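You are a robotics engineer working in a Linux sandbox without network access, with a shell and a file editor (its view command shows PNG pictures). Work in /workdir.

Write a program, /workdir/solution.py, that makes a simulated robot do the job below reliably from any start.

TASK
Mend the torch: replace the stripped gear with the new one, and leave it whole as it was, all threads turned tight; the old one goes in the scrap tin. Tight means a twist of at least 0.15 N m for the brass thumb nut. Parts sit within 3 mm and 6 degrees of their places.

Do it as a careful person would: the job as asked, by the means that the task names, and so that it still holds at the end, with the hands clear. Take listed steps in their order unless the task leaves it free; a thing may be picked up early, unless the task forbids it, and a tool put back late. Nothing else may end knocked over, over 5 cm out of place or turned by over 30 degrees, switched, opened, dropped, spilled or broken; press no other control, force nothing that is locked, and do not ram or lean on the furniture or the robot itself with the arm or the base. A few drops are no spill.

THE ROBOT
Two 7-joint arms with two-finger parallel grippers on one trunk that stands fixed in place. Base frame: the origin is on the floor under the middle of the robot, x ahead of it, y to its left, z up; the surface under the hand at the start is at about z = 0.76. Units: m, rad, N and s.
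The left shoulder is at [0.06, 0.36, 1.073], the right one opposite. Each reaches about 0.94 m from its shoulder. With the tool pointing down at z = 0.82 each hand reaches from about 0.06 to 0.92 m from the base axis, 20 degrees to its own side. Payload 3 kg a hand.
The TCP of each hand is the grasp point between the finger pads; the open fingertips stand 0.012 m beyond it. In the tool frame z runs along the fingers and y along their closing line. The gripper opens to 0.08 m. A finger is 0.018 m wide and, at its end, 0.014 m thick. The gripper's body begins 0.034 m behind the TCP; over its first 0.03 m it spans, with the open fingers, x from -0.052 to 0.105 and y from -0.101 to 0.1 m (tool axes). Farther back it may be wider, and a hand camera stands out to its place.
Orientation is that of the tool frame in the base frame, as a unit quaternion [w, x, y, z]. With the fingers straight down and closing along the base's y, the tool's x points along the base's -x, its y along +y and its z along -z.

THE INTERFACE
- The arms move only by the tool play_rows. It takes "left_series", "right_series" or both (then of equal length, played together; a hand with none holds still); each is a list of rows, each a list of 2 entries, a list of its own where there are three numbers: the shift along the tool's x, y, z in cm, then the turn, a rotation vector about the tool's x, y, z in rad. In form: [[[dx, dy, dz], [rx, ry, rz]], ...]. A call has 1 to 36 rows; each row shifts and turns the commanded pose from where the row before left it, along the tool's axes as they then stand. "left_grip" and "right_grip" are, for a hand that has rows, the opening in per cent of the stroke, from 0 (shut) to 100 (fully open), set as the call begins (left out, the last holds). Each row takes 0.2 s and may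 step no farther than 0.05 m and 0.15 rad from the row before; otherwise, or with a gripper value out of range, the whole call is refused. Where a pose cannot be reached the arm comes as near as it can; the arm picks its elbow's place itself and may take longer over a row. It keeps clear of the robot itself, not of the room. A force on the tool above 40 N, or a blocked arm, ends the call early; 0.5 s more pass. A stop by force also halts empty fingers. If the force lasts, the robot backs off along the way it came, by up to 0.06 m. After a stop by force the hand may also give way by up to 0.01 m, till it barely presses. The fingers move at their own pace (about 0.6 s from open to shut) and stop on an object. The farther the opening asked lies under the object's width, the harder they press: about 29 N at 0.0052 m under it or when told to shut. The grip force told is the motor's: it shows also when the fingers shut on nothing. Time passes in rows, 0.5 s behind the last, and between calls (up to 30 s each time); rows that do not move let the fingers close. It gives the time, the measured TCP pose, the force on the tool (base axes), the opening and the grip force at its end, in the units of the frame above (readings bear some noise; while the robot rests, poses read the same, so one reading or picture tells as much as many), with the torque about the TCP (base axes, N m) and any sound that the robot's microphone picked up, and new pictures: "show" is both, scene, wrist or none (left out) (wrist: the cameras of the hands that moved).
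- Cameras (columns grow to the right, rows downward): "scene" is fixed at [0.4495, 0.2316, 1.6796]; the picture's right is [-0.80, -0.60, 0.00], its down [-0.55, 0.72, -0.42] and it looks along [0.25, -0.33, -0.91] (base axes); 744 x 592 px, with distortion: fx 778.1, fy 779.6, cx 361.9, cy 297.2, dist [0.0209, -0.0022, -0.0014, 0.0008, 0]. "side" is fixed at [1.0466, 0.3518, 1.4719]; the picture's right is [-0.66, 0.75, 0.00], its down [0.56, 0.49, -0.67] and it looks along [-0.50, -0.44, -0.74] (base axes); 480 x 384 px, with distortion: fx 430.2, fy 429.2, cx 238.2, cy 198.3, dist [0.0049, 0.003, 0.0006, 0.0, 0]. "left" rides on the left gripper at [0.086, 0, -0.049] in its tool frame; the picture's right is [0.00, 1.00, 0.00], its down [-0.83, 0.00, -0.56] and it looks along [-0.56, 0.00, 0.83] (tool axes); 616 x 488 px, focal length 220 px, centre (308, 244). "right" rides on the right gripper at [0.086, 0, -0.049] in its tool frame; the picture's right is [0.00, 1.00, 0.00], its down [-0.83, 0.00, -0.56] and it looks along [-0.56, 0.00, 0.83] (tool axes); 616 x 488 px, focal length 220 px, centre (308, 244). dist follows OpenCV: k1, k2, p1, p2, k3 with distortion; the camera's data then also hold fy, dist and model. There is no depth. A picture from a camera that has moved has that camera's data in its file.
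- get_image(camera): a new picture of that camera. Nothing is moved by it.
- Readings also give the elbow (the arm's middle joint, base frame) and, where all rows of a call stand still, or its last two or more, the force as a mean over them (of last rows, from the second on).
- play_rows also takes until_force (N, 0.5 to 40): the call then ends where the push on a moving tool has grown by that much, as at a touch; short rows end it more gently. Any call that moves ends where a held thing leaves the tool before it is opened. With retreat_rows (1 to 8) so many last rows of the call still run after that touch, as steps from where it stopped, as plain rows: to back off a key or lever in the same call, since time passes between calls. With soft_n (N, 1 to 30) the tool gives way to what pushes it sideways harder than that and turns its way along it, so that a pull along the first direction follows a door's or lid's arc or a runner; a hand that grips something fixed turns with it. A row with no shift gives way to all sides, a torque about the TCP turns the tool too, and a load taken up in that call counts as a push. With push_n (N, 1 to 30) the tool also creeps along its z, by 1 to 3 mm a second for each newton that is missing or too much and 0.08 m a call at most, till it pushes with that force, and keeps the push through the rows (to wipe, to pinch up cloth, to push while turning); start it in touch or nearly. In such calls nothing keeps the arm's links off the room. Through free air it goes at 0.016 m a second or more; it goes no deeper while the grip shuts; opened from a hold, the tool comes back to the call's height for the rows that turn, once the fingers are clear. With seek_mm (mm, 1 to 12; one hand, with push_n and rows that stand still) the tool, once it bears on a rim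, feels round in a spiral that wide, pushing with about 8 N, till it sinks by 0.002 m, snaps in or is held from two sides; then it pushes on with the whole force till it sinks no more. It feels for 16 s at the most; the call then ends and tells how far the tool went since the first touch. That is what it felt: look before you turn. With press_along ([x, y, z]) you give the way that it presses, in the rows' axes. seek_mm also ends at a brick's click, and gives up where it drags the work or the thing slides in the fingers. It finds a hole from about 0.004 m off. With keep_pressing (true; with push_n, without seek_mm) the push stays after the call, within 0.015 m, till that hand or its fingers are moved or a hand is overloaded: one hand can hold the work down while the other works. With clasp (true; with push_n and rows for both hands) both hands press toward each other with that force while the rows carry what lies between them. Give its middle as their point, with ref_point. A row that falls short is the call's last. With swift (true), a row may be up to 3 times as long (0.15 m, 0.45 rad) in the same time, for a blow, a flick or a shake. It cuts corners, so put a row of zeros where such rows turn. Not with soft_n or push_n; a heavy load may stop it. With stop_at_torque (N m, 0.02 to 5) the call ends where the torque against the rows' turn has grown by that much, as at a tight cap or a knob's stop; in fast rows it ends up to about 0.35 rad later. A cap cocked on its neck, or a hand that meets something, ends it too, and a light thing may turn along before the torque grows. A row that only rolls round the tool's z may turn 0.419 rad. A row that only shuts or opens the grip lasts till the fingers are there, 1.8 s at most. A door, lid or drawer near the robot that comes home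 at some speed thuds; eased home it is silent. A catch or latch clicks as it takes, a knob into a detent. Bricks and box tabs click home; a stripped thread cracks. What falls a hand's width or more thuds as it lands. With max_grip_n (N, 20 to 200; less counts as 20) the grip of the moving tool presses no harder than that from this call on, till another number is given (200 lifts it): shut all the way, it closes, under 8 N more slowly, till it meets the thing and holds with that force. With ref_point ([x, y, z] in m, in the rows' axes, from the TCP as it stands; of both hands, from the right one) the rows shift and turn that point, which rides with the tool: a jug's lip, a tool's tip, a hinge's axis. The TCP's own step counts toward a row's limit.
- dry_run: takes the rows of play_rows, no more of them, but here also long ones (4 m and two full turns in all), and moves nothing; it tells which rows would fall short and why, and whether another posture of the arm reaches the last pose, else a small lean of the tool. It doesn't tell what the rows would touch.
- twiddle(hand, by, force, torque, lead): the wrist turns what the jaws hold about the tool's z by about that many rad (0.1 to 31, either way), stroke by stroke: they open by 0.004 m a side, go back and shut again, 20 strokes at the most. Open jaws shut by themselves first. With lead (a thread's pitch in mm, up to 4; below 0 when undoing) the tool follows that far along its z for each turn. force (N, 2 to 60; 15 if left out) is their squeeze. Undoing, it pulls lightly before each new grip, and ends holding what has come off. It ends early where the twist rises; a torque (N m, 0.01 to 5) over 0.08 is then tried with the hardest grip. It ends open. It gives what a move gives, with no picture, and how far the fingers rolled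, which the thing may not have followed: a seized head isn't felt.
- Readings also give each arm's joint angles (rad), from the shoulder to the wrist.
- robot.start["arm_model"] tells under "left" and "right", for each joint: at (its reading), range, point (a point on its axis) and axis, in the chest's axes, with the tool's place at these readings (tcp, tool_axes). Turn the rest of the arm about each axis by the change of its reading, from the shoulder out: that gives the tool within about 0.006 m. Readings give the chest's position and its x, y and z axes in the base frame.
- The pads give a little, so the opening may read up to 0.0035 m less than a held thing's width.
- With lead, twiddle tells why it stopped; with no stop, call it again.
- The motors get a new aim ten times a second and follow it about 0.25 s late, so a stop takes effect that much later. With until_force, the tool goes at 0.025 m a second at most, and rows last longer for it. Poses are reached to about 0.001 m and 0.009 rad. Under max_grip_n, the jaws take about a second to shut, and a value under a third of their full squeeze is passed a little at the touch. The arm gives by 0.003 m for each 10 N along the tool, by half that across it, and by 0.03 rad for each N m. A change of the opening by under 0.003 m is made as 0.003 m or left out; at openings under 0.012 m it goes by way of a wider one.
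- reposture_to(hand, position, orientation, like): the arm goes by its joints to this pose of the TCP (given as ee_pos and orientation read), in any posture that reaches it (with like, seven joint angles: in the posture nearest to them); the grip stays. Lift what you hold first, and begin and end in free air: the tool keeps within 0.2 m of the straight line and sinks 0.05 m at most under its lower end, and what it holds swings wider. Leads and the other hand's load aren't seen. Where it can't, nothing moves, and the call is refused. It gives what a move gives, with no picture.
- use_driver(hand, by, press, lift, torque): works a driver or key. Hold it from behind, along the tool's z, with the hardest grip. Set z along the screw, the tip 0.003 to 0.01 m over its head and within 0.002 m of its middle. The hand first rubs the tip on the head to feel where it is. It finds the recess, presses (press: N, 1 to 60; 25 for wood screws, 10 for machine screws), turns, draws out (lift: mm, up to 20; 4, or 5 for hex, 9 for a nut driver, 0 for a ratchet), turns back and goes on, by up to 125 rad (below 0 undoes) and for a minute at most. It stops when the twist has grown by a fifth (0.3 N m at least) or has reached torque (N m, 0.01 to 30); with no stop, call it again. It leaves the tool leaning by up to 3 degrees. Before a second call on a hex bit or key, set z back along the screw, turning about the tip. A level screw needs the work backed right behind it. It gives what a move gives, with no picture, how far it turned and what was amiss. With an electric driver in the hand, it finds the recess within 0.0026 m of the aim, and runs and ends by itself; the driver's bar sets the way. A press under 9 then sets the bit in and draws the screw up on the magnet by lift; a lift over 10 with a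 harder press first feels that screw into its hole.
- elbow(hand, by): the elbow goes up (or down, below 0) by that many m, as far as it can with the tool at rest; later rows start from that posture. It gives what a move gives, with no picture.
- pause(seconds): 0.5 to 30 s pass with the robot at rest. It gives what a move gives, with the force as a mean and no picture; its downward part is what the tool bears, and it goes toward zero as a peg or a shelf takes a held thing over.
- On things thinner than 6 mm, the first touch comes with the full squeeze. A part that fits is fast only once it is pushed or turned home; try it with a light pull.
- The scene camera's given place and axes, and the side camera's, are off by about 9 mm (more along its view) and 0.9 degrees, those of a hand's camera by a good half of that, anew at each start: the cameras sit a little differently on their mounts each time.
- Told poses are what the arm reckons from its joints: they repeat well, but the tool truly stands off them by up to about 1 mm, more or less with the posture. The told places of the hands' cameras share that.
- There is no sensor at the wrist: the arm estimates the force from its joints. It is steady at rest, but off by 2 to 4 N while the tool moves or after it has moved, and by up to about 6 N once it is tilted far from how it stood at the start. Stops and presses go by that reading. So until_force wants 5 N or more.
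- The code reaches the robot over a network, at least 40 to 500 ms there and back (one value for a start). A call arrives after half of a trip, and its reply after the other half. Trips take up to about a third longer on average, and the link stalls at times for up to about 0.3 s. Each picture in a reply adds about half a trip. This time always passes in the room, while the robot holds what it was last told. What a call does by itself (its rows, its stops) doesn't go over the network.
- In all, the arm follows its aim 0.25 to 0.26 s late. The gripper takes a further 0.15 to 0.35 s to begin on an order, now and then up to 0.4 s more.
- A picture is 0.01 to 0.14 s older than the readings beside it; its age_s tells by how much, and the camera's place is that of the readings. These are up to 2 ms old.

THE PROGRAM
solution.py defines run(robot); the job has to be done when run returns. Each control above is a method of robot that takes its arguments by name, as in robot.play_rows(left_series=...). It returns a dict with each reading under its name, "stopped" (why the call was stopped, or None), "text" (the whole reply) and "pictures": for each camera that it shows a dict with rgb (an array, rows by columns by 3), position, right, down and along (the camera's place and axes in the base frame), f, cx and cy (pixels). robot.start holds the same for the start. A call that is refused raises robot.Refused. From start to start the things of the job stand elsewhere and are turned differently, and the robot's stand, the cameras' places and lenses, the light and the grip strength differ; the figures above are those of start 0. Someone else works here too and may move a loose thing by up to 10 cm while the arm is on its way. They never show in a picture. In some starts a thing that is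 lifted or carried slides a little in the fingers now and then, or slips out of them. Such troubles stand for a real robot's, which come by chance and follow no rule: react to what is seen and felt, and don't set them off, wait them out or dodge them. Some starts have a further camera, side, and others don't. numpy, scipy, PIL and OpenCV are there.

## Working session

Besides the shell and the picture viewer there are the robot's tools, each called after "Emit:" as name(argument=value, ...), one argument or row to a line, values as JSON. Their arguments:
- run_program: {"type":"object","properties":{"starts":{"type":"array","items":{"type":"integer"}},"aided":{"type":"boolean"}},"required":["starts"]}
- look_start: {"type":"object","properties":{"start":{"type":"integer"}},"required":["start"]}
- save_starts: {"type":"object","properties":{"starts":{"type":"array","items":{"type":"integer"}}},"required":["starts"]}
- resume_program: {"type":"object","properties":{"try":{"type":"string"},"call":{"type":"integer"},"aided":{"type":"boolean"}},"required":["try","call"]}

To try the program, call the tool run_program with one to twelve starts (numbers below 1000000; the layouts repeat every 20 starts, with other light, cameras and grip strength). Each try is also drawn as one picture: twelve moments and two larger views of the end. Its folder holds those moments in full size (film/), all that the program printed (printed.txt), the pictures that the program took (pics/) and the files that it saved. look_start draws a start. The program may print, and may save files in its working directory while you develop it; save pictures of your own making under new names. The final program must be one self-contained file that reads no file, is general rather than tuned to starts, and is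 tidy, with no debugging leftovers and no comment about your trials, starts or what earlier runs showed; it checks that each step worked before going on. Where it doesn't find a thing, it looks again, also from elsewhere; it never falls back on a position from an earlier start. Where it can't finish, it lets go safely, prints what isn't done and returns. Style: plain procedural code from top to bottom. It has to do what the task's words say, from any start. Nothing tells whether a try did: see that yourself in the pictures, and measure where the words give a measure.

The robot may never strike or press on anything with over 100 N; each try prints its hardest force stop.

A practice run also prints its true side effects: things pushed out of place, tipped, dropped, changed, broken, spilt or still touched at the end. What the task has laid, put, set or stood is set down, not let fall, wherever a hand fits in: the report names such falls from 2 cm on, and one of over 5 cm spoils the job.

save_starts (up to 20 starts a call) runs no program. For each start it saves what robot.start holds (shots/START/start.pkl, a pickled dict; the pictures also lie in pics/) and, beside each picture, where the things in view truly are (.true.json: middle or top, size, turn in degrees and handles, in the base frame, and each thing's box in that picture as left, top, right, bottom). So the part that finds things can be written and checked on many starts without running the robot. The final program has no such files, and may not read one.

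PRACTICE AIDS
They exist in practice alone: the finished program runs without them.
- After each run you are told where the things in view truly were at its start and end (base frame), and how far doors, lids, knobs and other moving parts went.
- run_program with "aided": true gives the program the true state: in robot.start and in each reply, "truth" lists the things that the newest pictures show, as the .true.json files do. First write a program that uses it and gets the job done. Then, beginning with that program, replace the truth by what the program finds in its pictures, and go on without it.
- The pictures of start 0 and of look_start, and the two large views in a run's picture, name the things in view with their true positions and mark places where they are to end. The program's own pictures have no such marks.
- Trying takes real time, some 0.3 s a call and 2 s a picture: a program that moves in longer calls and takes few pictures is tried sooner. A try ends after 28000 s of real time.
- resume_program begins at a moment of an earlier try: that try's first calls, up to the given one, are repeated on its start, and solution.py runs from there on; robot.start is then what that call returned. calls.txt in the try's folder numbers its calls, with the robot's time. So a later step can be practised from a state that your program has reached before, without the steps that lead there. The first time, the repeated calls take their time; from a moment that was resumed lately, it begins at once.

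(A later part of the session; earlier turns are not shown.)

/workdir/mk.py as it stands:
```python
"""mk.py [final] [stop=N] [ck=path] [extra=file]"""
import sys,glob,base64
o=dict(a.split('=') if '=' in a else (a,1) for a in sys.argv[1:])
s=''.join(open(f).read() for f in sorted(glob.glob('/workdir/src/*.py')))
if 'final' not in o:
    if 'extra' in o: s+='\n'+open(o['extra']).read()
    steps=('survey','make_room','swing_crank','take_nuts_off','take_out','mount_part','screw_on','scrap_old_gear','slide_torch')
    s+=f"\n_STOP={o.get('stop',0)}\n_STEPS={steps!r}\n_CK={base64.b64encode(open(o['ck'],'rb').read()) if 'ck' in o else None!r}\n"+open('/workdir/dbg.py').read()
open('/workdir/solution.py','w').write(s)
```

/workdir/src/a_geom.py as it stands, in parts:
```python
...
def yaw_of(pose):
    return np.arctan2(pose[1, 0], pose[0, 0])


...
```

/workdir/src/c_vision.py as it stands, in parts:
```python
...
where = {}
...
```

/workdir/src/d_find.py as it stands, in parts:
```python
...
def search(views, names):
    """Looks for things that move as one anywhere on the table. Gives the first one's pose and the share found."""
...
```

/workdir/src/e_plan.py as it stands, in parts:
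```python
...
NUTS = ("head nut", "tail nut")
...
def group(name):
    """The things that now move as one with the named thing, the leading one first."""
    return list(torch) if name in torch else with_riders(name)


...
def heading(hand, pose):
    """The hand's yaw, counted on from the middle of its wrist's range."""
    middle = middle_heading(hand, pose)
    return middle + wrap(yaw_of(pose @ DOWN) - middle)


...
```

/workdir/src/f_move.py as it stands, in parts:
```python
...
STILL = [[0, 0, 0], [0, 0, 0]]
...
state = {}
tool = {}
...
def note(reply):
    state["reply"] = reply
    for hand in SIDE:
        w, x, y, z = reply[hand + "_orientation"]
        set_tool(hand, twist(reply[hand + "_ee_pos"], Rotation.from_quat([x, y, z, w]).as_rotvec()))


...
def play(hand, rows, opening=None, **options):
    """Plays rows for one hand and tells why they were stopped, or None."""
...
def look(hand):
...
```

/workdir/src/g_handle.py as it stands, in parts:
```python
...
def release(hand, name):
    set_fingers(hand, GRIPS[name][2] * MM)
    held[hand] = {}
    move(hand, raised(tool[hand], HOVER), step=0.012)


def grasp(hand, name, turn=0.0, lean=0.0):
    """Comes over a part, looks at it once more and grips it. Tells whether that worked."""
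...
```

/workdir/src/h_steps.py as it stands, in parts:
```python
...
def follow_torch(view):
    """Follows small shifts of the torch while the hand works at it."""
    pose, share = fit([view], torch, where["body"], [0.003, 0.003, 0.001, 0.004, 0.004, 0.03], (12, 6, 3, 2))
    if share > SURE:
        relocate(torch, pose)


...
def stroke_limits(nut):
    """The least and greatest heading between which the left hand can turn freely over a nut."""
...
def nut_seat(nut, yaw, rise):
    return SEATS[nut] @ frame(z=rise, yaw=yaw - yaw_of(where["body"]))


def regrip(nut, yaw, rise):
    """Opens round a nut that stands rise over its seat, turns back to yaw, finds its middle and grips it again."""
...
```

```bash
cd /workdir && cat > x1.py <<'E'
def _tr(name,near):
    c=[o for o in state['reply'].get('truth') or [] if name in o['name']]
    o=min(c,key=lambda o:np.hypot(*(np.array(o['centre'][:2])-near[:2,3]))) if c else None
    return o and (o['yaw'],o['centre'][2])
def take_nuts_off():
    out=open('exp.txt','w')
    def rep(tag,nut):
        r=state['reply']; snd=[l for l in r['text'].split('\n') if 'sound' in l or 'crack' in l]
        print(f"{tag:10s} hand {np.degrees(heading('left',tool['left'])):7.2f} z {tool['left'][2,3]*1e3:.1f} Fz {r['left_ft_force'][2]:5.1f} Tz {r['left_ft_torque'][2]:5.2f} w {r['left_grip_width']*1e3:.1f} g {r['left_grasp_force']:.0f} torch {np.degrees(yaw_of(where['body'])):.2f} nut {_tr('thumb',where[nut])}",snd or '',r['stopped'] or '',file=out,flush=True)
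    first=True
    for nut in NUTS:
        low,high=stroke_limits(nut)
        grasp('left',nut,high-yaw_of(where[nut]))
        print(nut,file=out)
        for P in (6,12,18,26):
            play('left',[STILL]*5,push_n=P)
            if first: print(state['reply']['text'],file=out); first=False
            follow_torch(look('left')); y0=yaw_of(where['body']); rep(f'P{P} start',nut)
            for k in range(12):
                play('left',[[[0,0,0],[0,0,.035]]]*2+[STILL]*5,push_n=P); r=state['reply']; T=r['left_ft_torque'][2]; snd=[l for l in r['text'].split('\n') if 'sound' in l or 'crack' in l]
                follow_torch(look('left')); rep(f'{T:5.2f}',nut)
                if snd: print(snd,file=out)
                if yaw_of(where['body'])<y0-.04: break
            note(state['robot'].pause(seconds=2)); rep('pause',nut)
            play('left',[STILL]*5,.032); rep('open',nut)
            note(state['robot'].pause(seconds=2)); rep('pause',nut)
            where[nut]=where['body']@nut_seat(nut,high,0)
            regrip(nut,high,0)
        release('left',nut)
    raise SystemExit
E
python3 mk.py extra=x1.py; for s in 1 3 6 9 14; do echo "== $s"; tail -42 runs/014_start$s/log.txt | grep -v "^#" | cut -c1-170 | grep -v "^ *#" | tail -14; done
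```

```text
== 1
      > search [view] [body, new gear, bridge]
      < search [(934.9 51.2 760.0 y-90.1), 0.4500] 15s
      look@265 held cover err [ 1.9  1.  10.2] -0.5 tilt 3 w=0.0133
      > search [view] [body, new gear, bridge]
      < search [(935.3 206.5 760.0 y162.3), 0.3800] 15s
      look@267 held cover err [ 3.2  0.3 17.7] -0.1 tilt 7 w=0.0129
      > search [view] [body, new gear, bridge]
      < search [(926.6 -19.2 760.0 y-119.4), 0.3559] 15s
> free_spot left cover (757.2 131.3 944.7 y-0.1)
< free_spot [0.0075, (804.1 327.8 760.0 y0.0)] 1s
> set_down left cover (804.1 327.8 760.0 y0.0)
  look@269 held cover err [ 2.7  0.6 17.7] -0.1 tilt 7 w=0.0129
  fit@269 cover q=0.93 (799.7 326.4 782.4 y0.1) d=[ -5.   -0.2  -6.2  -2.3 107.7   4.2] err [-2.3  0.4 11.4] 0.1 tilt 7
< set_down True 59s
== 3
  < tin_goal [0.0196, (682.6 -117.3 762.0 y105.0)] 0s
  > grasp left old gear 5.7596 -0.5000
    > find left old gear
      fit@772 old gear q=0.00 (699.8 120.3 760.0 y0.1) d=[0. 0. 0. 0. 0. 0.] err [-26.2  16.3   0. ]  tilt 0
      > search [view] [old gear]
      < search [(694.6 249.0 760.0 y-0.0), 0.2143] 0s
      > search [view] [old gear]
      < search [(841.6 463.5 760.0 y-0.0), 0.4333] 0s
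      > search [view] [old gear]
      < search [(650.8 -149.4 760.0 y0.0), 0.5312] 0s
      > search [view] [old gear]
      < search [(670.4 183.5 760.0 y-0.0), 0.4615] 0s
      > search [view] [old gear]
      < search [(840.6 466.1 760.0 y-0.0), 0.3448] 1s
== 6
      > find left bridge
        fit@248 body q=0.71 (694.8 217.3 761.2 y-97.4) d=[-0.   0.1  1.2 -0.9  1.2 -0.5] err [-0.7  0.1  1.3] -0.4 tilt 0
      < find True 2s
    < grasp False 10s
    > grasp left bridge
      > find left bridge
        fit@254 body q=0.69 (695.2 217.4 760.9 y-97.3) d=[-0.1  0.4  0.9  0.1  2.1  0.7] err [-0.3  0.2  1. ] -0.3 tilt 0
      < find True 1s
    < grasp False 11s
    > grasp left bridge
      > find left bridge
        fit@260 body q=0.67 (695.5 217.2 761.2 y-97.3) d=[0.1 0.3 1.2 0.5 1.1 1.4] err [-0.1 -0.   1.2] -0.3 tilt 0
      < find True 2s
    < grasp False 10s
== 9
  < tin_goal [0.0031, (786.8 -50.7 762.0 y45.0)] 0s
  > tin_goal right 0.7854 0
  < tin_goal [-0.0040, (786.8 -50.7 762.0 y-75.0)] 0s
  > tin_goal left 2.6180 -0.7000
  < tin_goal [0.0056, (787.1 -45.4 762.0 y60.0)] 0s
  > tin_goal left 2.6180 -0.5000
  < tin_goal [0.0013, (787.1 -45.4 762.0 y60.0)] 0s
  > tin_goal left 5.7596 0.3000
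  < tin_goal [-0.0065, (787.1 -45.4 762.0 y60.0)] 0s
  > tin_goal left 2.6180 -0.3000
  < tin_goal [-0.0039, (787.1 -45.4 762.0 y-30.0)] 0s
  > tin_goal left 5.4978 0
  < tin_goal [-0.0346, (787.1 -45.4 762.0 y0.0)] 0s
  > bring_near old gear (792.3 -48.4 761.5 y76.2)
== 14
  < tin_goal [-0.0176, (871.0 -40.4 762.0 y15.0)] 0s
  > tin_goal right 0.7854 0
  < tin_goal [-0.0737, (871.0 -40.4 762.0 y0.0)] 0s
  > tin_goal left 2.6180 -0.7000
  < tin_goal [-0.0026, (871.2 -35.6 762.0 y0.0)] 0s
  > tin_goal left 2.6180 -0.5000
  < tin_goal [-0.0199, (871.2 -35.6 762.0 y0.0)] 0s
  > tin_goal left 5.7596 0.3000
  < tin_goal [-0.0473, (871.2 -35.6 762.0 y0.0)] 0s
  > tin_goal left 2.6180 -0.3000
  < tin_goal [-0.0478, (871.2 -35.6 762.0 y0.0)] 0s
  > tin_goal left 5.4978 0
  < tin_goal [-0.1043, (871.2 -35.6 762.0 y0.0)] 0s
  > bring_near old gear (876.6 -38.2 762.0 y10.8)
```

Emit:
run_program(
  starts=[2,8,20],
  aided=true,
)

```text
start 2: the program ran to its end; ended at 337 s after 191 calls; force stops 0; side effects: none; picture: runs/015_start2/film.png
truly, at the start (base frame, m): torch body middle [0.648, 0.189, 0.792], turned -119.0 degrees; new gear middle [0.723, 0.025, 0.769], turned -107.0 degrees; torch cover middle [0.635, 0.165, 0.798], turned -119.0 degrees; brass thumb nut middle [0.664, 0.218, 0.818], turned -119.0 degrees; brass thumb nut middle [0.597, 0.095, 0.818], turned -119.0 degrees; torch crank middle [0.615, 0.128, 0.842], turned -119.0 degrees; scrap top [0.683, -0.077, 0.764], turned -73.0 degrees; leaflet middle [0.831, 0.187, 0.905], turned -89.0 degrees; scrap tin middle [0.683, -0.077, 0.771], turned -73.0 degrees; dial middle [0.87, 0.47, 0.808], turned to 0.0 degrees (shut 0.0, open 355.0)
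truly, at the end (base frame, m): torch body middle [0.652, 0.168, 0.792], turned -116.0 degrees; new gear middle [0.723, 0.025, 0.769], turned -107.0 degrees; big black gear middle [0.628, 0.12, 0.808], turned -23.0 degrees; torch cover middle [0.64, 0.144, 0.798], turned -116.0 degrees; brass thumb nut middle [0.666, 0.197, 0.818], turned -143.0 degrees; brass thumb nut middle [0.605, 0.073, 0.818], turned -120.0 degrees; torch crank middle [0.643, 0.114, 0.842], turned -23.0 degrees; scrap top [0.683, -0.077, 0.764], turned -73.0 degrees
truly, parts that move: dial turns from 0 (shut) to 355 (open) degrees: 0 at the start, 0 to 0 on the way, 0 at the end
ck1 survey  call 17 t=40 real=53
ck2 make_room  call 17 t=40 real=54
ck3 swing_crank  call 26 t=77 real=86
Not done: the tail nut is not between the fingers

start 8: the program ran to its end; ended at 267 s after 139 calls; force stops 0; side effects: none; picture: runs/015_start8/film.png
truly, at the start (base frame, m): torch body middle [0.711, 0.318, 0.792], turned -87.0 degrees; new gear middle [0.671, 0.011, 0.769], turned -133.0 degrees; torch cover middle [0.712, 0.291, 0.798], turned -87.0 degrees; brass thumb nut middle [0.709, 0.351, 0.818], turned -87.0 degrees; brass thumb nut middle [0.716, 0.212, 0.818], turned -87.0 degrees; torch crank middle [0.715, 0.249, 0.842], turned -87.0 degrees; scrap top [0.746, -0.09, 0.764], turned 101.0 degrees; scrap tin middle [0.746, -0.09, 0.771], turned 101.0 degrees
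truly, at the end (base frame, m): torch body middle [0.715, 0.303, 0.792], turned -88.0 degrees; new gear middle [0.671, 0.011, 0.769], turned -133.0 degrees; torch cover middle [0.716, 0.276, 0.798], turned -88.0 degrees; brass thumb nut middle [0.714, 0.336, 0.818], turned -114.0 degrees; brass thumb nut middle [0.718, 0.197, 0.818], turned -88.0 degrees; torch crank middle [0.732, 0.252, 0.842], turned 7.0 degrees; scrap top [0.746, -0.09, 0.764], turned 101.0 degrees
truly, parts that move: dial turns from 0 (shut) to 355 (open) degrees: 0 at the start, 0 to 0 on the way, 0 at the end
ck1 survey  call 17 t=42 real=54
ck2 make_room  call 17 t=42 real=55
ck3 swing_crank  call 26 t=77 real=87
Not done: the head nut is not between the fingers

start 20: the program ran to its end; ended at 272 s after 132 calls; force stops 0; side effects: none; picture: runs/015_start20/film.png
truly, at the start (base frame, m): torch body middle [0.712, 0.036, 0.792], turned -77.0 degrees; new gear middle [0.607, 0.0, 0.769], turned -3.0 degrees; torch cover middle [0.719, 0.01, 0.798], turned -77.0 degrees; brass thumb nut middle [0.705, 0.068, 0.818], turned -77.0 degrees; brass thumb nut middle [0.737, -0.068, 0.818], turned -77.0 degrees; torch crank middle [0.728, -0.031, 0.842], turned -77.0 degrees; scrap top [0.673, -0.212, 0.764], turned -117.0 degrees; scrap tin middle [0.673, -0.212, 0.771], turned -117.0 degrees; leaflet middle [0.883, 0.05, 0.905], turned -93.0 degrees; pepper mill middle [1.02, -0.2, 0.85], turned 90.0 degrees
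truly, at the end (base frame, m): torch body middle [0.689, 0.024, 0.792], turned -72.0 degrees; new gear middle [0.607, 0.0, 0.769], turned -3.0 degrees; torch cover middle [0.697, -0.002, 0.798], turned -72.0 degrees; brass thumb nut middle [0.679, 0.055, 0.818], turned -97.0 degrees; brass thumb nut middle [0.722, -0.077, 0.818], turned -72.0 degrees; torch crank middle [0.72, -0.02, 0.842], turned 24.0 degrees; scrap top [0.673, -0.212, 0.764], turned -117.0 degrees; scrap tin middle [0.673, -0.212, 0.771], turned -117.0 degrees
truly, parts that move: dial turns from 0 (shut) to 355 (open) degrees: 0 at the start, 0 to 0 on the way, 0 at the end
ck1 survey  call 17 t=42 real=57
ck2 make_room  call 26 t=78 real=88
ck3 swing_crank  call 35 t=97 real=112
Not done: the head nut is not between the fingers
```

```bash
cd /workdir && cat runs/015_start2/exp.txt | cut -c1-400; echo; grep -v "^[a-z_ ]*:" runs/015_start8/exp.txt | cut -c1-150
```

```text
head nut
clock: 88.1
left_ee_pos: [0.6637, 0.219, 0.8287]
left_orientation: [0.0, -0.592, 0.806, -0.001]
left_ft_force: [-0.2, -0.5, 4.1]
left_mean force: [-0.59, -0.44, 4.91]
left_ft_torque: [-0.02, -0.04, 0.17]
left_grip_width: 0.0239
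left_grasp_force: 36.4
left_joint angles: [0.585, 0.6, -0.365, 1.936, 0.339, 0.663, 1.276]
left_elbow: [0.2781, 0.2509, 1.2901]
right_ee_pos: [0.4501, -0.449, 1.0298]
right_orientation: [0.0, 0.0, 1.0, 0.0]
right_ft_force: [0.4, -1.1, 0.6]
right_mean force: [0.53, -1.11, 0.56]
right_ft_torque: [0.16, 0.22, 0.12]
right_grip_width: 0.03
right_grasp_force: 0.1
right_joint angles: [0.253, -0.445, -0.466, 2.595, -0.239, 0.963, -0.035]
right_elbow: [0.0019, -0.4129, 1.39]
left joints allow a turn about the tool's z of: [5.76, -1.222]
chest position: [0.0001, -0.0001, 1.073]
chest axes: [[1.0, 0.0, 0.0001], [0.0, 1.0, 0.0], [-0.0001, 0.0, 1.0]]
P6 start   hand   72.64 z 829.0 Fz   5.1 Tz  0.18 w 23.9 g 37 torch -118.43 nut (-118.0, 0.818)  
 0.22      hand   68.46 z 828.6 Fz   6.7 Tz  0.19 w 23.6 g 37 torch -118.45 nut (-118.0, 0.818)  
 0.09      hand   64.52 z 828.1 Fz   5.1 Tz  0.08 w 23.2 g 37 torch -118.45 nut (-118.0, 0.818)  
 0.17      hand   60.54 z 828.0 Fz   8.4 Tz  0.15 w 23.2 g 37 torch -118.88 nut (-120.0, 0.818)  
 0.34      hand   56.71 z 828.1 Fz   4.6 Tz  0.24 w 23.2 g 37 torch -119.58 nut (-123.0, 0.818)  
 0.26      hand   52.54 z 827.9 Fz   7.1 Tz  0.34 w 23.2 g 37 torch -120.64 nut (-126.0, 0.818)  
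 0.24      hand   48.82 z 827.8 Fz   6.6 Tz  0.15 w 23.2 g 37 torch -121.90 nut (-130.0, 0.818)  
pause      hand   48.77 z 827.8 Fz   7.6 Tz  0.33 w 23.2 g 37 torch -121.90 nut (-130.0, 0.818)  
open       hand   48.77 z 827.9 Fz  -0.1 Tz  0.15 w 32.3 g 0 torch -121.90 nut (-130.0, 0.818)  
pause      hand   48.77 z 827.8 Fz  -0.2 Tz  0.15 w 32.3 g 0 torch -121.90 nut (-130.0, 0.818)  
P12 start  hand   72.69 z 828.2 Fz  12.1 Tz  0.02 w 23.9 g 37 torch -122.17 nut (-130.0, 0.818)  
 0.27      hand   68.72 z 827.8 Fz  11.3 Tz  0.28 w 23.9 g 37 torch -122.11 nut (-130.0, 0.818)  
 0.39      hand   64.91 z 827.2 Fz  12.1 Tz  0.38 w 23.9 g 37 torch -122.13 nut (-130.0, 0.818)  
 0.24      hand   60.41 z 826.6 Fz  12.4 Tz  0.25 w 23.9 g 37 torch -122.14 nut (-130.0, 0.818)  
 0.26      hand   56.69 z 826.0 Fz  11.2 Tz  0.21 w 23.6 g 37 torch -122.15 nut (-130.0, 0.818)  
 0.21      hand   52.83 z 825.6 Fz  11.9 Tz  0.21 w 23.2 g 37 torch -122.15 nut (-130.0, 0.818)  
 0.27      hand   48.70 z 825.2 Fz  11.2 Tz  0.23 w 23.2 g 38 torch -122.21 nut (-131.0, 0.818)  
 0.46      hand   45.09 z 825.3 Fz   9.8 Tz  0.33 w 23.2 g 37 torch -122.40 nut (-133.0, 0.818)  
 0.32      hand   40.83 z 825.1 Fz  12.8 Tz  0.45 w 23.2 g 37 torch -123.44 nut (-137.0, 0.818)  
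 0.16      hand   36.85 z 825.0 Fz  13.6 Tz  0.35 w 23.2 g 37 torch -125.98 nut (-141.0, 0.818)  
pause      hand   36.83 z 825.1 Fz  13.3 Tz  0.32 w 23.2 g 37 torch -125.98 nut (-141.0, 0.818)  
open       hand   36.83 z 825.1 Fz  -0.9 Tz  0.13 w 32.3 g 0 torch -125.98 nut (-141.0, 0.818)  
pause      hand   36.83 z 825.1 Fz  -0.9 Tz  0.12 w 32.3 g 0 torch -125.98 nut (-141.0, 0.818)  
P18 start  hand   73.19 z 828.0 Fz  18.8 Tz  0.23 w 23.2 g 37 torch -126.34 nut (-141.0, 0.818)  
 0.21      hand   69.45 z 827.1 Fz  17.8 Tz  0.20 w 23.6 g 37 torch -126.81 nut (-142.0, 0.818)  
 0.35      hand   65.31 z 825.5 Fz  18.6 Tz  0.31 w 23.6 g 36 torch -126.85 nut (-142.0, 0.818)  
 0.40      hand   61.18 z 824.9 Fz  18.0 Tz  0.32 w 23.9 g 37 torch -126.82 nut (-143.0, 0.818)  
 0.35      hand   57.31 z 825.1 Fz  18.4 Tz  0.23 w 23.9 g 36 torch -126.84 nut (-143.0, 0.818)  
 0.37      hand   53.27 z 825.1 Fz  19.5 Tz  0.31 w 23.9 g 37 torch -126.85 nut (-144.0, 0.818)  
 0.13      hand   49.01 z 824.9 Fz  19.6 Tz  0.13 w 23.9 g 37 torch -126.86 nut (-144.0, 0.818)  
 0.24      hand   45.06 z 825.0 Fz  17.8 Tz  0.18 w 23.6 g 37 torch -126.86 nut (-144.0, 0.818)  
 0.10      hand   40.75 z 825.1 Fz  16.4 Tz  0.07 w 23.2 g 37 torch -126.85 nut (-144.0, 0.818)  
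 0.33      hand   37.12 z 825.1 Fz  19.0 Tz  0.40 w 23.2 g 37 torch -126.84 nut (-144.0, 0.818)  
 0.57      hand   33.13 z 825.1 Fz  16.0 Tz  0.30 w 23.2 g 38 torch -126.94 nut (-144.0, 0.818)  
 0.43      hand   29.25 z 825.1 Fz  19.2 Tz  0.37 w 23.2 g 37 torch -127.47 nut (-147.0, 0.818)  
 0.37      hand   25.15 z 825.0 Fz  18.1 Tz  0.35 w 23.6 g 37 torch -128.76 nut (-149.0, 0.818)  
pause      hand   24.96 z 825.0 Fz  17.8 Tz  0.29 w 23.6 g 37 torch -128.76 nut (-149.0, 0.818)  
open       hand   25.18 z 825.1 Fz   0.1 Tz  0.15 w 32.3 g 0 torch -128.76 nut (-149.0, 0.818)  
pause      hand   25.18 z 825.1 Fz   0.1 Tz  0.16 w 32.3 g 0 torch -128.76 nut (-149.0, 0.818)  
P26 start  hand   72.39 z 825.1 Fz  26.1 Tz  0.03 w 23.6 g 38 torch -128.20 nut (-148.0, 0.818)  
 0.15      hand   68.76 z 825.0 Fz  23.8 Tz  0.16 w 23.2 g 37 torch -128.17 nut (-148.0, 0.818)  
 0.36      hand   64.86 z 824.7 Fz  26.8 Tz  0.31 w 23.2 g 37 torch -128.24 nut (-149.0, 0.818)  
 0.46      hand   61.20 z 824.7 Fz  26.1 Tz  0.42 w 23.6 g 37 torch -128.74 nut (-150.0, 0.818)  
 0.43      hand   56.97 z 824.4 Fz  27.1 Tz  0.30 w 23.6 g 37 torch -128.72 nut (-151.0, 0.818)  
 0.42      hand   52.86 z 824.6 Fz  28.2 Tz  0.50 w 23.9 g 37 torch -128.72 nut (-151.0, 0.818)  
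 0.33      hand   48.74 z 824.4 Fz  25.0 Tz  0.24 w 23.9 g 37 torch -128.76 nut (-152.0, 0.818)  
 0.23      hand   44.92 z 824.3 Fz  25.7 Tz  0.07 w 23.9 g 37 torch -128.77 nut (-152.0, 0.818)  
 0.33      hand   40.88 z 824.5 Fz  25.8 Tz  0.22 w 23.9 g 37 torch -128.75 nut (-152.0, 0.818)  
 0.22      hand   36.80 z 824.6 Fz  23.2 Tz  0.12 w 23.9 g 37 torch -128.76 nut (-152.0, 0.818)  
 0.13      hand   32.41 z 824.6 Fz  27.3 Tz  0.16 w 23.6 g 37 torch -128.76 nut (-152.0, 0.818)  
 0.20      hand   28.58 z 823.1 Fz  27.6 Tz  0.21 w 23.2 g 36 torch -128.68 nut (-152.0, 0.818)  
 0.18      hand   24.65 z 823.1 Fz  26.6 Tz  0.20 w 23.2 g 37 torch -128.77 nut (-155.0, 0.818)  
pause      hand   24.49 z 823.0 Fz  26.4 Tz  0.05 w 23.2 g 37 torch -128.77 nut (-155.0, 0.818)  
open       hand   24.49 z 823.3 Fz   0.7 Tz  0.16 w 32.3 g 0 torch -128.77 nut (-155.0, 0.818)  
pause      hand   24.49 z 823.3 Fz   0.6 Tz  0.16 w 32.3 g 0 torch -128.77 nut (-155.0, 0.818)  
tail nut
P6 start   hand   60.52 z 864.9 Fz   1.0 Tz  0.22 w 32.3 g 0 torch -119.15 nut (-119.0, 0.818)  
 0.32      hand   56.47 z 849.2 Fz   0.1 Tz  0.31 w 32.3 g 0 torch -119.09 nut (-119.0, 0.818)  
 0.20      hand   52.33 z 837.2 Fz   7.0 Tz  0.21 w 31.9 g 0 torch -119.07 nut (-119.0, 0.818)  
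 0.24      hand   48.29 z 837.2 Fz   6.8 Tz  0.24 w 31.9 g 0 torch -119.04 nut (-120.0, 0.818)  
 0.12      hand   44.16 z 837.3 Fz   5.9 Tz  0.12 w 31.9 g 0 torch -118.78 nut (-121.0, 0.818)  
 0.24      hand   40.34 z 837.1 Fz   5.5 Tz  0.23 w 31.9 g 0 torch -119.06 nut (-121.0, 0.818)  
 0.23      hand   36.47 z 837.1 Fz   5.8 Tz  0.25 w 32.3 g 0 torch -119.00 nut (-121.0, 0.818)  
 0.12      hand   32.30 z 837.0 Fz   4.3 Tz  0.12 w 32.3 g 0 torch -119.17 nut (-121.0, 0.818)  
 0.28      hand   28.36 z 837.1 Fz   5.9 Tz  0.29 w 31.9 g 0 torch -119.21 nut (-122.0, 0.818)  
 0.15      hand   24.39 z 837.2 Fz   6.0 Tz  0.14 w 31.9 g 0 torch -119.30 nut (-122.0, 0.818)  
 0.28      hand   20.20 z 837.1 Fz   5.7 Tz  0.28 w 31.9 g 0 torch -119.29 nut (-122.0, 0.818)  
 0.09      hand   16.44 z 837.2 Fz   8.4 Tz  0.09 w 31.9 g 0 torch -119.33 nut (-122.0, 0.818)  
 0.18      hand   12.24 z 837.1 Fz   7.5 Tz  0.18 w 31.9 g 0 torch -119.45 nut (-122.0, 0.818)  
pause      hand   12.17 z 837.1 Fz   7.3 Tz  0.17 w 31.9 g 0 torch -119.45 nut (-122.0, 0.818)  
open       hand   12.17 z 837.1 Fz   7.6 Tz  0.18 w 31.9 g 0 torch -119.45 nut (-122.0, 0.818)  
pause      hand   12.17 z 837.1 Fz   7.6 Tz  0.18 w 31.9 g 0 torch -119.45 nut (-122.0, 0.818)  

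head nut
left joints allow a turn about the tool's z of: [5.76, -1.047]
P6 start   hand   85.17 z 827.8 Fz   6.0 Tz  0.04 w 23.5 g 40 torch -87.38 nut (-87.0, 0.818)  
 0.15      hand   81.25 z 827.8 Fz   7.5 Tz  0.04 w 23.5 g 40 torch -87.67 nut (-91.0, 0.818)  
 0.11      hand   77.18 z 827.6 Fz   5.8 Tz  0.08 w 23.5 g 40 torch -88.78 nut (-96.0, 0.818)  
 0.16      hand   73.10 z 827.7 Fz   7.8 Tz  0.11 w 23.5 g 40 torch -91.09 nut (-100.0, 0.818)  
pause      hand   73.17 z 827.7 Fz   7.4 Tz  0.07 w 23.5 g 40 torch -91.09 nut (-100.0, 0.818)  
open       hand   73.17 z 827.7 Fz  -0.4 Tz  0.01 w 32.5 g 0 torch -91.09 nut (-100.0, 0.818)  
pause      hand   73.17 z 827.7 Fz  -0.5 Tz  0.02 w 32.5 g 0 torch -91.09 nut (-100.0, 0.818)  
P12 start  hand   84.67 z 828.2 Fz  11.0 Tz -0.09 w 23.3 g 40 torch -91.06 nut (-99.0, 0.818)  
 0.04      hand   81.14 z 827.7 Fz  12.4 Tz  0.03 w 23.1 g 40 torch -91.27 nut (-99.0, 0.818)  
 0.14      hand   77.19 z 827.5 Fz  12.9 Tz  0.12 w 23.1 g 40 torch -91.35 nut (-101.0, 0.818)  
 0.15      hand   73.47 z 827.4 Fz  11.7 Tz  0.12 w 23.1 g 40 torch -91.61 nut (-104.0, 0.818)  
 0.22      hand   69.30 z 826.9 Fz  11.6 Tz  0.19 w 23.3 g 39 torch -93.18 nut (-107.0, 0.818)  
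 0.27      hand   65.22 z 826.6 Fz  11.7 Tz  0.18 w 23.3 g 40 torch -95.09 nut (-110.0, 0.818)  
pause      hand   65.09 z 826.6 Fz  11.9 Tz  0.15 w 23.3 g 40 torch -95.09 nut (-110.0, 0.818)  
open       hand   65.35 z 826.7 Fz   0.3 Tz  0.01 w 32.3 g 0 torch -95.09 nut (-110.0, 0.818)  
pause      hand   65.35 z 826.6 Fz   0.1 Tz  0.02 w 32.3 g 0 torch -95.09 nut (-110.0, 0.818)  
P18 start  hand   85.10 z 827.8 Fz  18.2 Tz  0.06 w 23.9 g 40 torch -95.23 nut (-110.0, 0.818)  
-0.06      hand   80.85 z 826.2 Fz  18.1 Tz -0.05 w 23.9 g 40 torch -95.23 nut (-110.0, 0.818)  
-0.03      hand   76.97 z 824.9 Fz  16.8 Tz -0.04 w 23.5 g 40 torch -95.22 nut (-110.0, 0.818)  
 0.01      hand   72.79 z 825.0 Fz  17.9 Tz -0.08 w 23.1 g 40 torch -95.20 nut (-110.0, 0.818)  
 0.07      hand   69.21 z 824.7 Fz  18.3 Tz  0.16 w 23.1 g 40 torch -95.38 nut (-110.0, 0.818)  
 0.20      hand   65.29 z 825.0 Fz  15.5 Tz  0.14 w 23.1 g 40 torch -95.48 nut (-112.0, 0.818)  
 0.30      hand   61.42 z 824.8 Fz  16.0 Tz  0.20 w 23.1 g 40 torch -96.16 nut (-115.0, 0.818)  
 0.28      hand   57.51 z 824.8 Fz  16.8 Tz  0.22 w 23.3 g 40 torch -97.30 nut (-117.0, 0.818)  
 0.27      hand   53.15 z 825.0 Fz  18.0 Tz  0.13 w 23.7 g 40 torch -97.07 nut (-118.0, 0.818)  
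 0.37      hand   49.38 z 824.6 Fz  17.9 Tz  0.28 w 23.7 g 40 torch -97.10 nut (-119.0, 0.818)  
 0.42      hand   45.19 z 824.9 Fz  17.8 Tz  0.36 w 23.9 g 40 torch -97.43 nut (-119.0, 0.818)  
 0.25      hand   40.97 z 824.8 Fz  18.1 Tz  0.24 w 23.9 g 39 torch -97.45 nut (-119.0, 0.818)  
 0.14      hand   36.85 z 825.1 Fz  17.8 Tz  0.10 w 23.9 g 40 torch -97.50 nut (-119.0, 0.818)  
pause      hand   36.73 z 824.8 Fz  17.7 Tz  0.13 w 23.9 g 40 torch -97.50 nut (-119.0, 0.818)  
open       hand   36.73 z 824.3 Fz  -0.3 Tz -0.01 w 31.9 g 0 torch -97.50 nut (-119.0, 0.818)  
pause      hand   36.73 z 824.3 Fz  -0.4 Tz -0.01 w 31.9 g 0 torch -97.50 nut (-119.0, 0.818)  
P26 start  hand   85.76 z 824.8 Fz  26.1 Tz  0.04 w 23.7 g 40 torch -97.88 nut (-120.0, 0.818)  
 0.12      hand   81.58 z 824.5 Fz  23.3 Tz  0.07 w 23.9 g 40 torch -98.10 nut (-120.0, 0.818)  
 0.11      hand   77.69 z 824.9 Fz  25.2 Tz  0.01 w 23.9 g 40 torch -98.27 nut (-121.0, 0.818)  
 0.11      hand   73.71 z 824.8 Fz  25.6 Tz  0.07 w 23.9 g 40 torch -98.27 nut (-121.0, 0.818)  
 0.04      hand   69.37 z 824.6 Fz  24.2 Tz  0.01 w 23.7 g 40 torch -98.29 nut (-121.0, 0.818)  
-0.06      hand   65.15 z 824.9 Fz  24.7 Tz -0.13 w 23.3 g 40 torch -98.32 nut (-121.0, 0.818)  
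 0.03      hand   61.12 z 824.8 Fz  25.2 Tz -0.03 w 23.1 g 40 torch -98.34 nut (-121.0, 0.818)  
 0.21      hand   57.58 z 824.5 Fz  24.3 Tz  0.15 w 23.1 g 40 torch -98.40 nut (-121.0, 0.818)  
 0.38      hand   53.81 z 824.4 Fz  25.1 Tz  0.16 w 23.3 g 40 torch -98.49 nut (-122.0, 0.818)  
 0.11      hand   49.62 z 824.4 Fz  24.2 Tz  0.18 w 23.5 g 40 torch -98.23 nut (-123.0, 0.818)  
 0.16      hand   45.54 z 824.4 Fz  24.6 Tz  0.13 w 23.9 g 40 torch -98.56 nut (-123.0, 0.818)  
 0.31      hand   41.32 z 824.3 Fz  25.5 Tz  0.14 w 23.9 g 40 torch -98.59 nut (-124.0, 0.818)  
 0.06      hand   37.62 z 824.4 Fz  24.9 Tz  0.02 w 24.1 g 40 torch -98.63 nut (-124.0, 0.818)  
pause      hand   37.46 z 824.6 Fz  25.8 Tz  0.11 w 24.1 g 40 torch -98.63 nut (-124.0, 0.818)  
open       hand   37.46 z 824.4 Fz  -2.0 Tz -0.01 w 32.1 g 0 torch -98.63 nut (-124.0, 0.818)  
pause      hand   37.46 z 824.4 Fz  -1.9 Tz -0.01 w 32.1 g 0 torch -98.63 nut (-124.0, 0.818)  
```

```bash
cd /workdir
grep -v "^[a-z_ ]*:" runs/015_start20/exp.txt | cut -c1-110 | head -44; python3 - <<'E'
import re,glob
for f in sorted(glob.glob('/workdir/runs/014_*/log.txt')):
    L=open(f).read().split('\n'); out=[]
    for i,l in enumerate(L):
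        if '> tighten' in l:
            tot=0; yaws=[]; prev=None; j=i-1
            while not L[j].strip().startswith('#'): j-=1
            prev=float(re.search(r' y(-?[\d.]+)\)',L[j]).group(1))
            j=i+1; seq=[]
            while j<len(L) and '< screw_on' not in L[j]:
                m=re.search(r' y(-?[\d.]+)\)',L[j])
                if L[j].strip().startswith('#'):
                    y=float(m.group(1))
                    if 'push_n' in L[j]: tot+=(prev-y)%360
                    prev=y
                elif 'body q' in L[j]: seq.append((tot,float(m.group(1))))
                j+=1
            if seq:
                nxt=[float(re.search(r' y(-?[\d.]+)\)',l).group(1)) for l in L[j:] if 'body q' in l][:1]
                y0=seq[0][1]; s=seq+[(tot,y) for y in nxt]
                print(f[14:26],l.split()[2],[(round((t+y-y0)/360,2),round(y-y0)) for t,y in s[-4:]])
E
```

```text
head nut
left joints allow a turn about the tool's z of: [5.585, -1.047]
P6 start   hand   61.29 z 828.0 Fz   5.3 Tz  0.23 w 23.8 g 42 torch -73.81 nut (-74.0, 0.818)  
 0.16      hand   57.57 z 827.8 Fz   4.3 Tz  0.10 w 23.8 g 42 torch -75.57 nut (-78.0, 0.818)  
 0.20      hand   53.47 z 827.8 Fz   5.9 Tz  0.17 w 23.8 g 42 torch -77.86 nut (-82.0, 0.818)  
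pause      hand   53.49 z 827.6 Fz   5.9 Tz  0.17 w 23.8 g 42 torch -77.86 nut (-82.0, 0.818)  
open       hand   53.49 z 827.7 Fz  -0.3 Tz  0.07 w 31.7 g 0 torch -77.86 nut (-82.0, 0.818)  
pause      hand   53.49 z 827.6 Fz  -0.2 Tz  0.09 w 31.7 g 0 torch -77.86 nut (-82.0, 0.818)  
P12 start  hand   60.82 z 828.0 Fz  10.6 Tz  0.13 w 23.1 g 42 torch -77.98 nut (-82.0, 0.818)  
 0.28      hand   56.87 z 828.0 Fz  10.8 Tz  0.16 w 23.1 g 42 torch -78.06 nut (-85.0, 0.818)  
 0.16      hand   53.34 z 827.8 Fz  11.0 Tz  0.15 w 23.1 g 42 torch -78.19 nut (-88.0, 0.818)  
 0.26      hand   49.08 z 827.3 Fz  10.3 Tz  0.29 w 23.1 g 42 torch -79.96 nut (-92.0, 0.818)  
 0.29      hand   45.12 z 827.0 Fz  10.6 Tz  0.20 w 23.1 g 42 torch -82.27 nut (-96.0, 0.818)  
pause      hand   45.03 z 827.1 Fz  11.7 Tz  0.20 w 23.1 g 42 torch -82.27 nut (-96.0, 0.818)  
open       hand   45.18 z 827.1 Fz   0.0 Tz  0.07 w 32.3 g 0 torch -82.27 nut (-96.0, 0.818)  
pause      hand   45.18 z 827.1 Fz   0.0 Tz  0.07 w 32.3 g 0 torch -82.27 nut (-96.0, 0.818)  
P18 start  hand   60.72 z 827.8 Fz  17.6 Tz  0.00 w 23.8 g 42 torch -82.22 nut (-96.0, 0.818)  
 0.05      hand   56.99 z 826.6 Fz  17.8 Tz  0.03 w 23.8 g 42 torch -82.23 nut (-96.0, 0.818)  
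-0.02      hand   52.70 z 825.0 Fz  16.8 Tz -0.01 w 23.4 g 42 torch -82.26 nut (-96.0, 0.818)  
 0.22      hand   49.34 z 825.1 Fz  18.2 Tz  0.20 w 23.1 g 42 torch -82.24 nut (-96.0, 0.818)  
 0.25      hand   45.24 z 825.0 Fz  17.9 Tz  0.38 w 23.1 g 42 torch -82.38 nut (-97.0, 0.818)  
 0.12      hand   41.26 z 825.2 Fz  17.8 Tz  0.13 w 23.1 g 42 torch -84.42 nut (-100.0, 0.818)  
 0.19      hand   37.33 z 825.0 Fz  16.9 Tz  0.20 w 23.1 g 42 torch -84.68 nut (-104.0, 0.818)  
pause      hand   37.34 z 825.0 Fz  17.2 Tz  0.29 w 23.1 g 42 torch -84.68 nut (-104.0, 0.818)  
open       hand   37.45 z 825.1 Fz   0.3 Tz  0.01 w 32.3 g 0 torch -84.68 nut (-104.0, 0.818)  
pause      hand   37.45 z 825.0 Fz   0.3 Tz  0.01 w 32.3 g 0 torch -84.68 nut (-104.0, 0.818)  
P26 start  hand   60.92 z 825.2 Fz  22.6 Tz  0.07 w 24.1 g 43 torch -84.97 nut (-104.0, 0.818)  
 0.21      hand   57.41 z 824.9 Fz  24.3 Tz  0.20 w 24.1 g 42 torch -85.14 nut (-104.0, 0.818)  
 0.20      hand   53.06 z 825.0 Fz  23.7 Tz  0.16 w 23.8 g 42 torch -85.28 nut (-105.0, 0.818)  
 0.22      hand   49.12 z 825.0 Fz  25.0 Tz  0.09 w 23.8 g 42 torch -85.30 nut (-105.0, 0.818)  
 0.15      hand   45.01 z 825.1 Fz  27.8 Tz  0.10 w 23.4 g 42 torch -85.32 nut (-105.0, 0.818)  
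 0.22      hand   41.03 z 825.0 Fz  24.9 Tz  0.12 w 23.1 g 42 torch -85.36 nut (-105.0, 0.818)  
 0.37      hand   37.28 z 824.7 Fz  25.7 Tz  0.25 w 23.1 g 42 torch -85.34 nut (-105.0, 0.818)  
 0.37      hand   33.43 z 824.6 Fz  26.6 Tz  0.38 w 23.4 g 42 torch -85.41 nut (-106.0, 0.818)  
 0.50      hand   29.32 z 824.5 Fz  25.2 Tz  0.24 w 23.8 g 42 torch -85.43 nut (-107.0, 0.818)  
 0.53      hand   25.29 z 824.3 Fz  24.7 Tz  0.30 w 23.8 g 42 torch -85.43 nut (-108.0, 0.818)  
 0.29      hand   21.17 z 824.5 Fz  25.0 Tz  0.31 w 24.1 g 42 torch -85.43 nut (-108.0, 0.818)  
 0.43      hand   17.10 z 824.6 Fz  26.8 Tz  0.42 w 24.1 g 42 torch -85.41 nut (-108.0, 0.818)  
 0.28      hand   12.72 z 824.5 Fz  27.7 Tz  0.34 w 23.8 g 42 torch -85.44 nut (-108.0, 0.818)  
pause      hand   12.64 z 824.3 Fz  24.9 Tz  0.07 w 23.8 g 42 torch -85.44 nut (-108.0, 0.818)  
open       hand   12.64 z 824.6 Fz  -0.2 Tz  0.17 w 32.0 g 0 torch -85.44 nut (-108.0, 0.818)  
pause      hand   12.64 z 824.6 Fz  -0.3 Tz  0.17 w 32.0 g 0 torch -85.44 nut (-108.0, 0.818)  
014_start13/ tail [(5.65, 3), (5.9, 4), (6.11, 5), (6.2, -3)]
014_start13/ head [(5.58, -3), (5.63, -3), (5.67, -3), (5.72, -3)]
014_start14/ tail [(0.73, 0), (0.78, 0), (0.92, 0)]
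014_start14/ head [(1.46, 0), (2.19, -1), (2.92, -1), (3.23, -1)]
014_start2/l tail [(5.6, 2), (5.86, 3), (6.05, 3), (6.19, -2)]
014_start2/l head [(6.08, 0), (6.17, 0), (6.26, 1), (6.27, 0)]
014_start3/l tail [(6.11, 2), (6.36, 0), (6.38, 0), (6.43, 8)]
014_start3/l head [(5.93, -3), (5.98, -4), (6.04, -3), (6.05, -2)]
014_start4/l tail [(5.64, 2), (5.9, 2), (6.03, -6), (6.06, -10)]
014_start4/l head [(5.28, -6), (5.3, -6), (5.35, -6), (5.39, -6)]
014_start7/l tail [(5.64, 2), (5.89, 2), (6.04, 2), (6.08, -6)]
014_start7/l head [(6.09, -5), (6.19, -5), (6.19, -10), (6.19, -14)]
014_start8/l tail [(5.65, 2), (5.9, 2), (6.14, 2), (6.19, 2)]
014_start8/l head [(6.77, -6), (6.91, -6), (6.93, -7), (6.94, -9)]
014_start9/l tail [(5.64, 1), (5.89, 2), (6.03, 2), (6.07, 3)]
014_start9/l head [(5.52, -3), (5.77, -3), (5.88, -3), (5.97, -4)]
```

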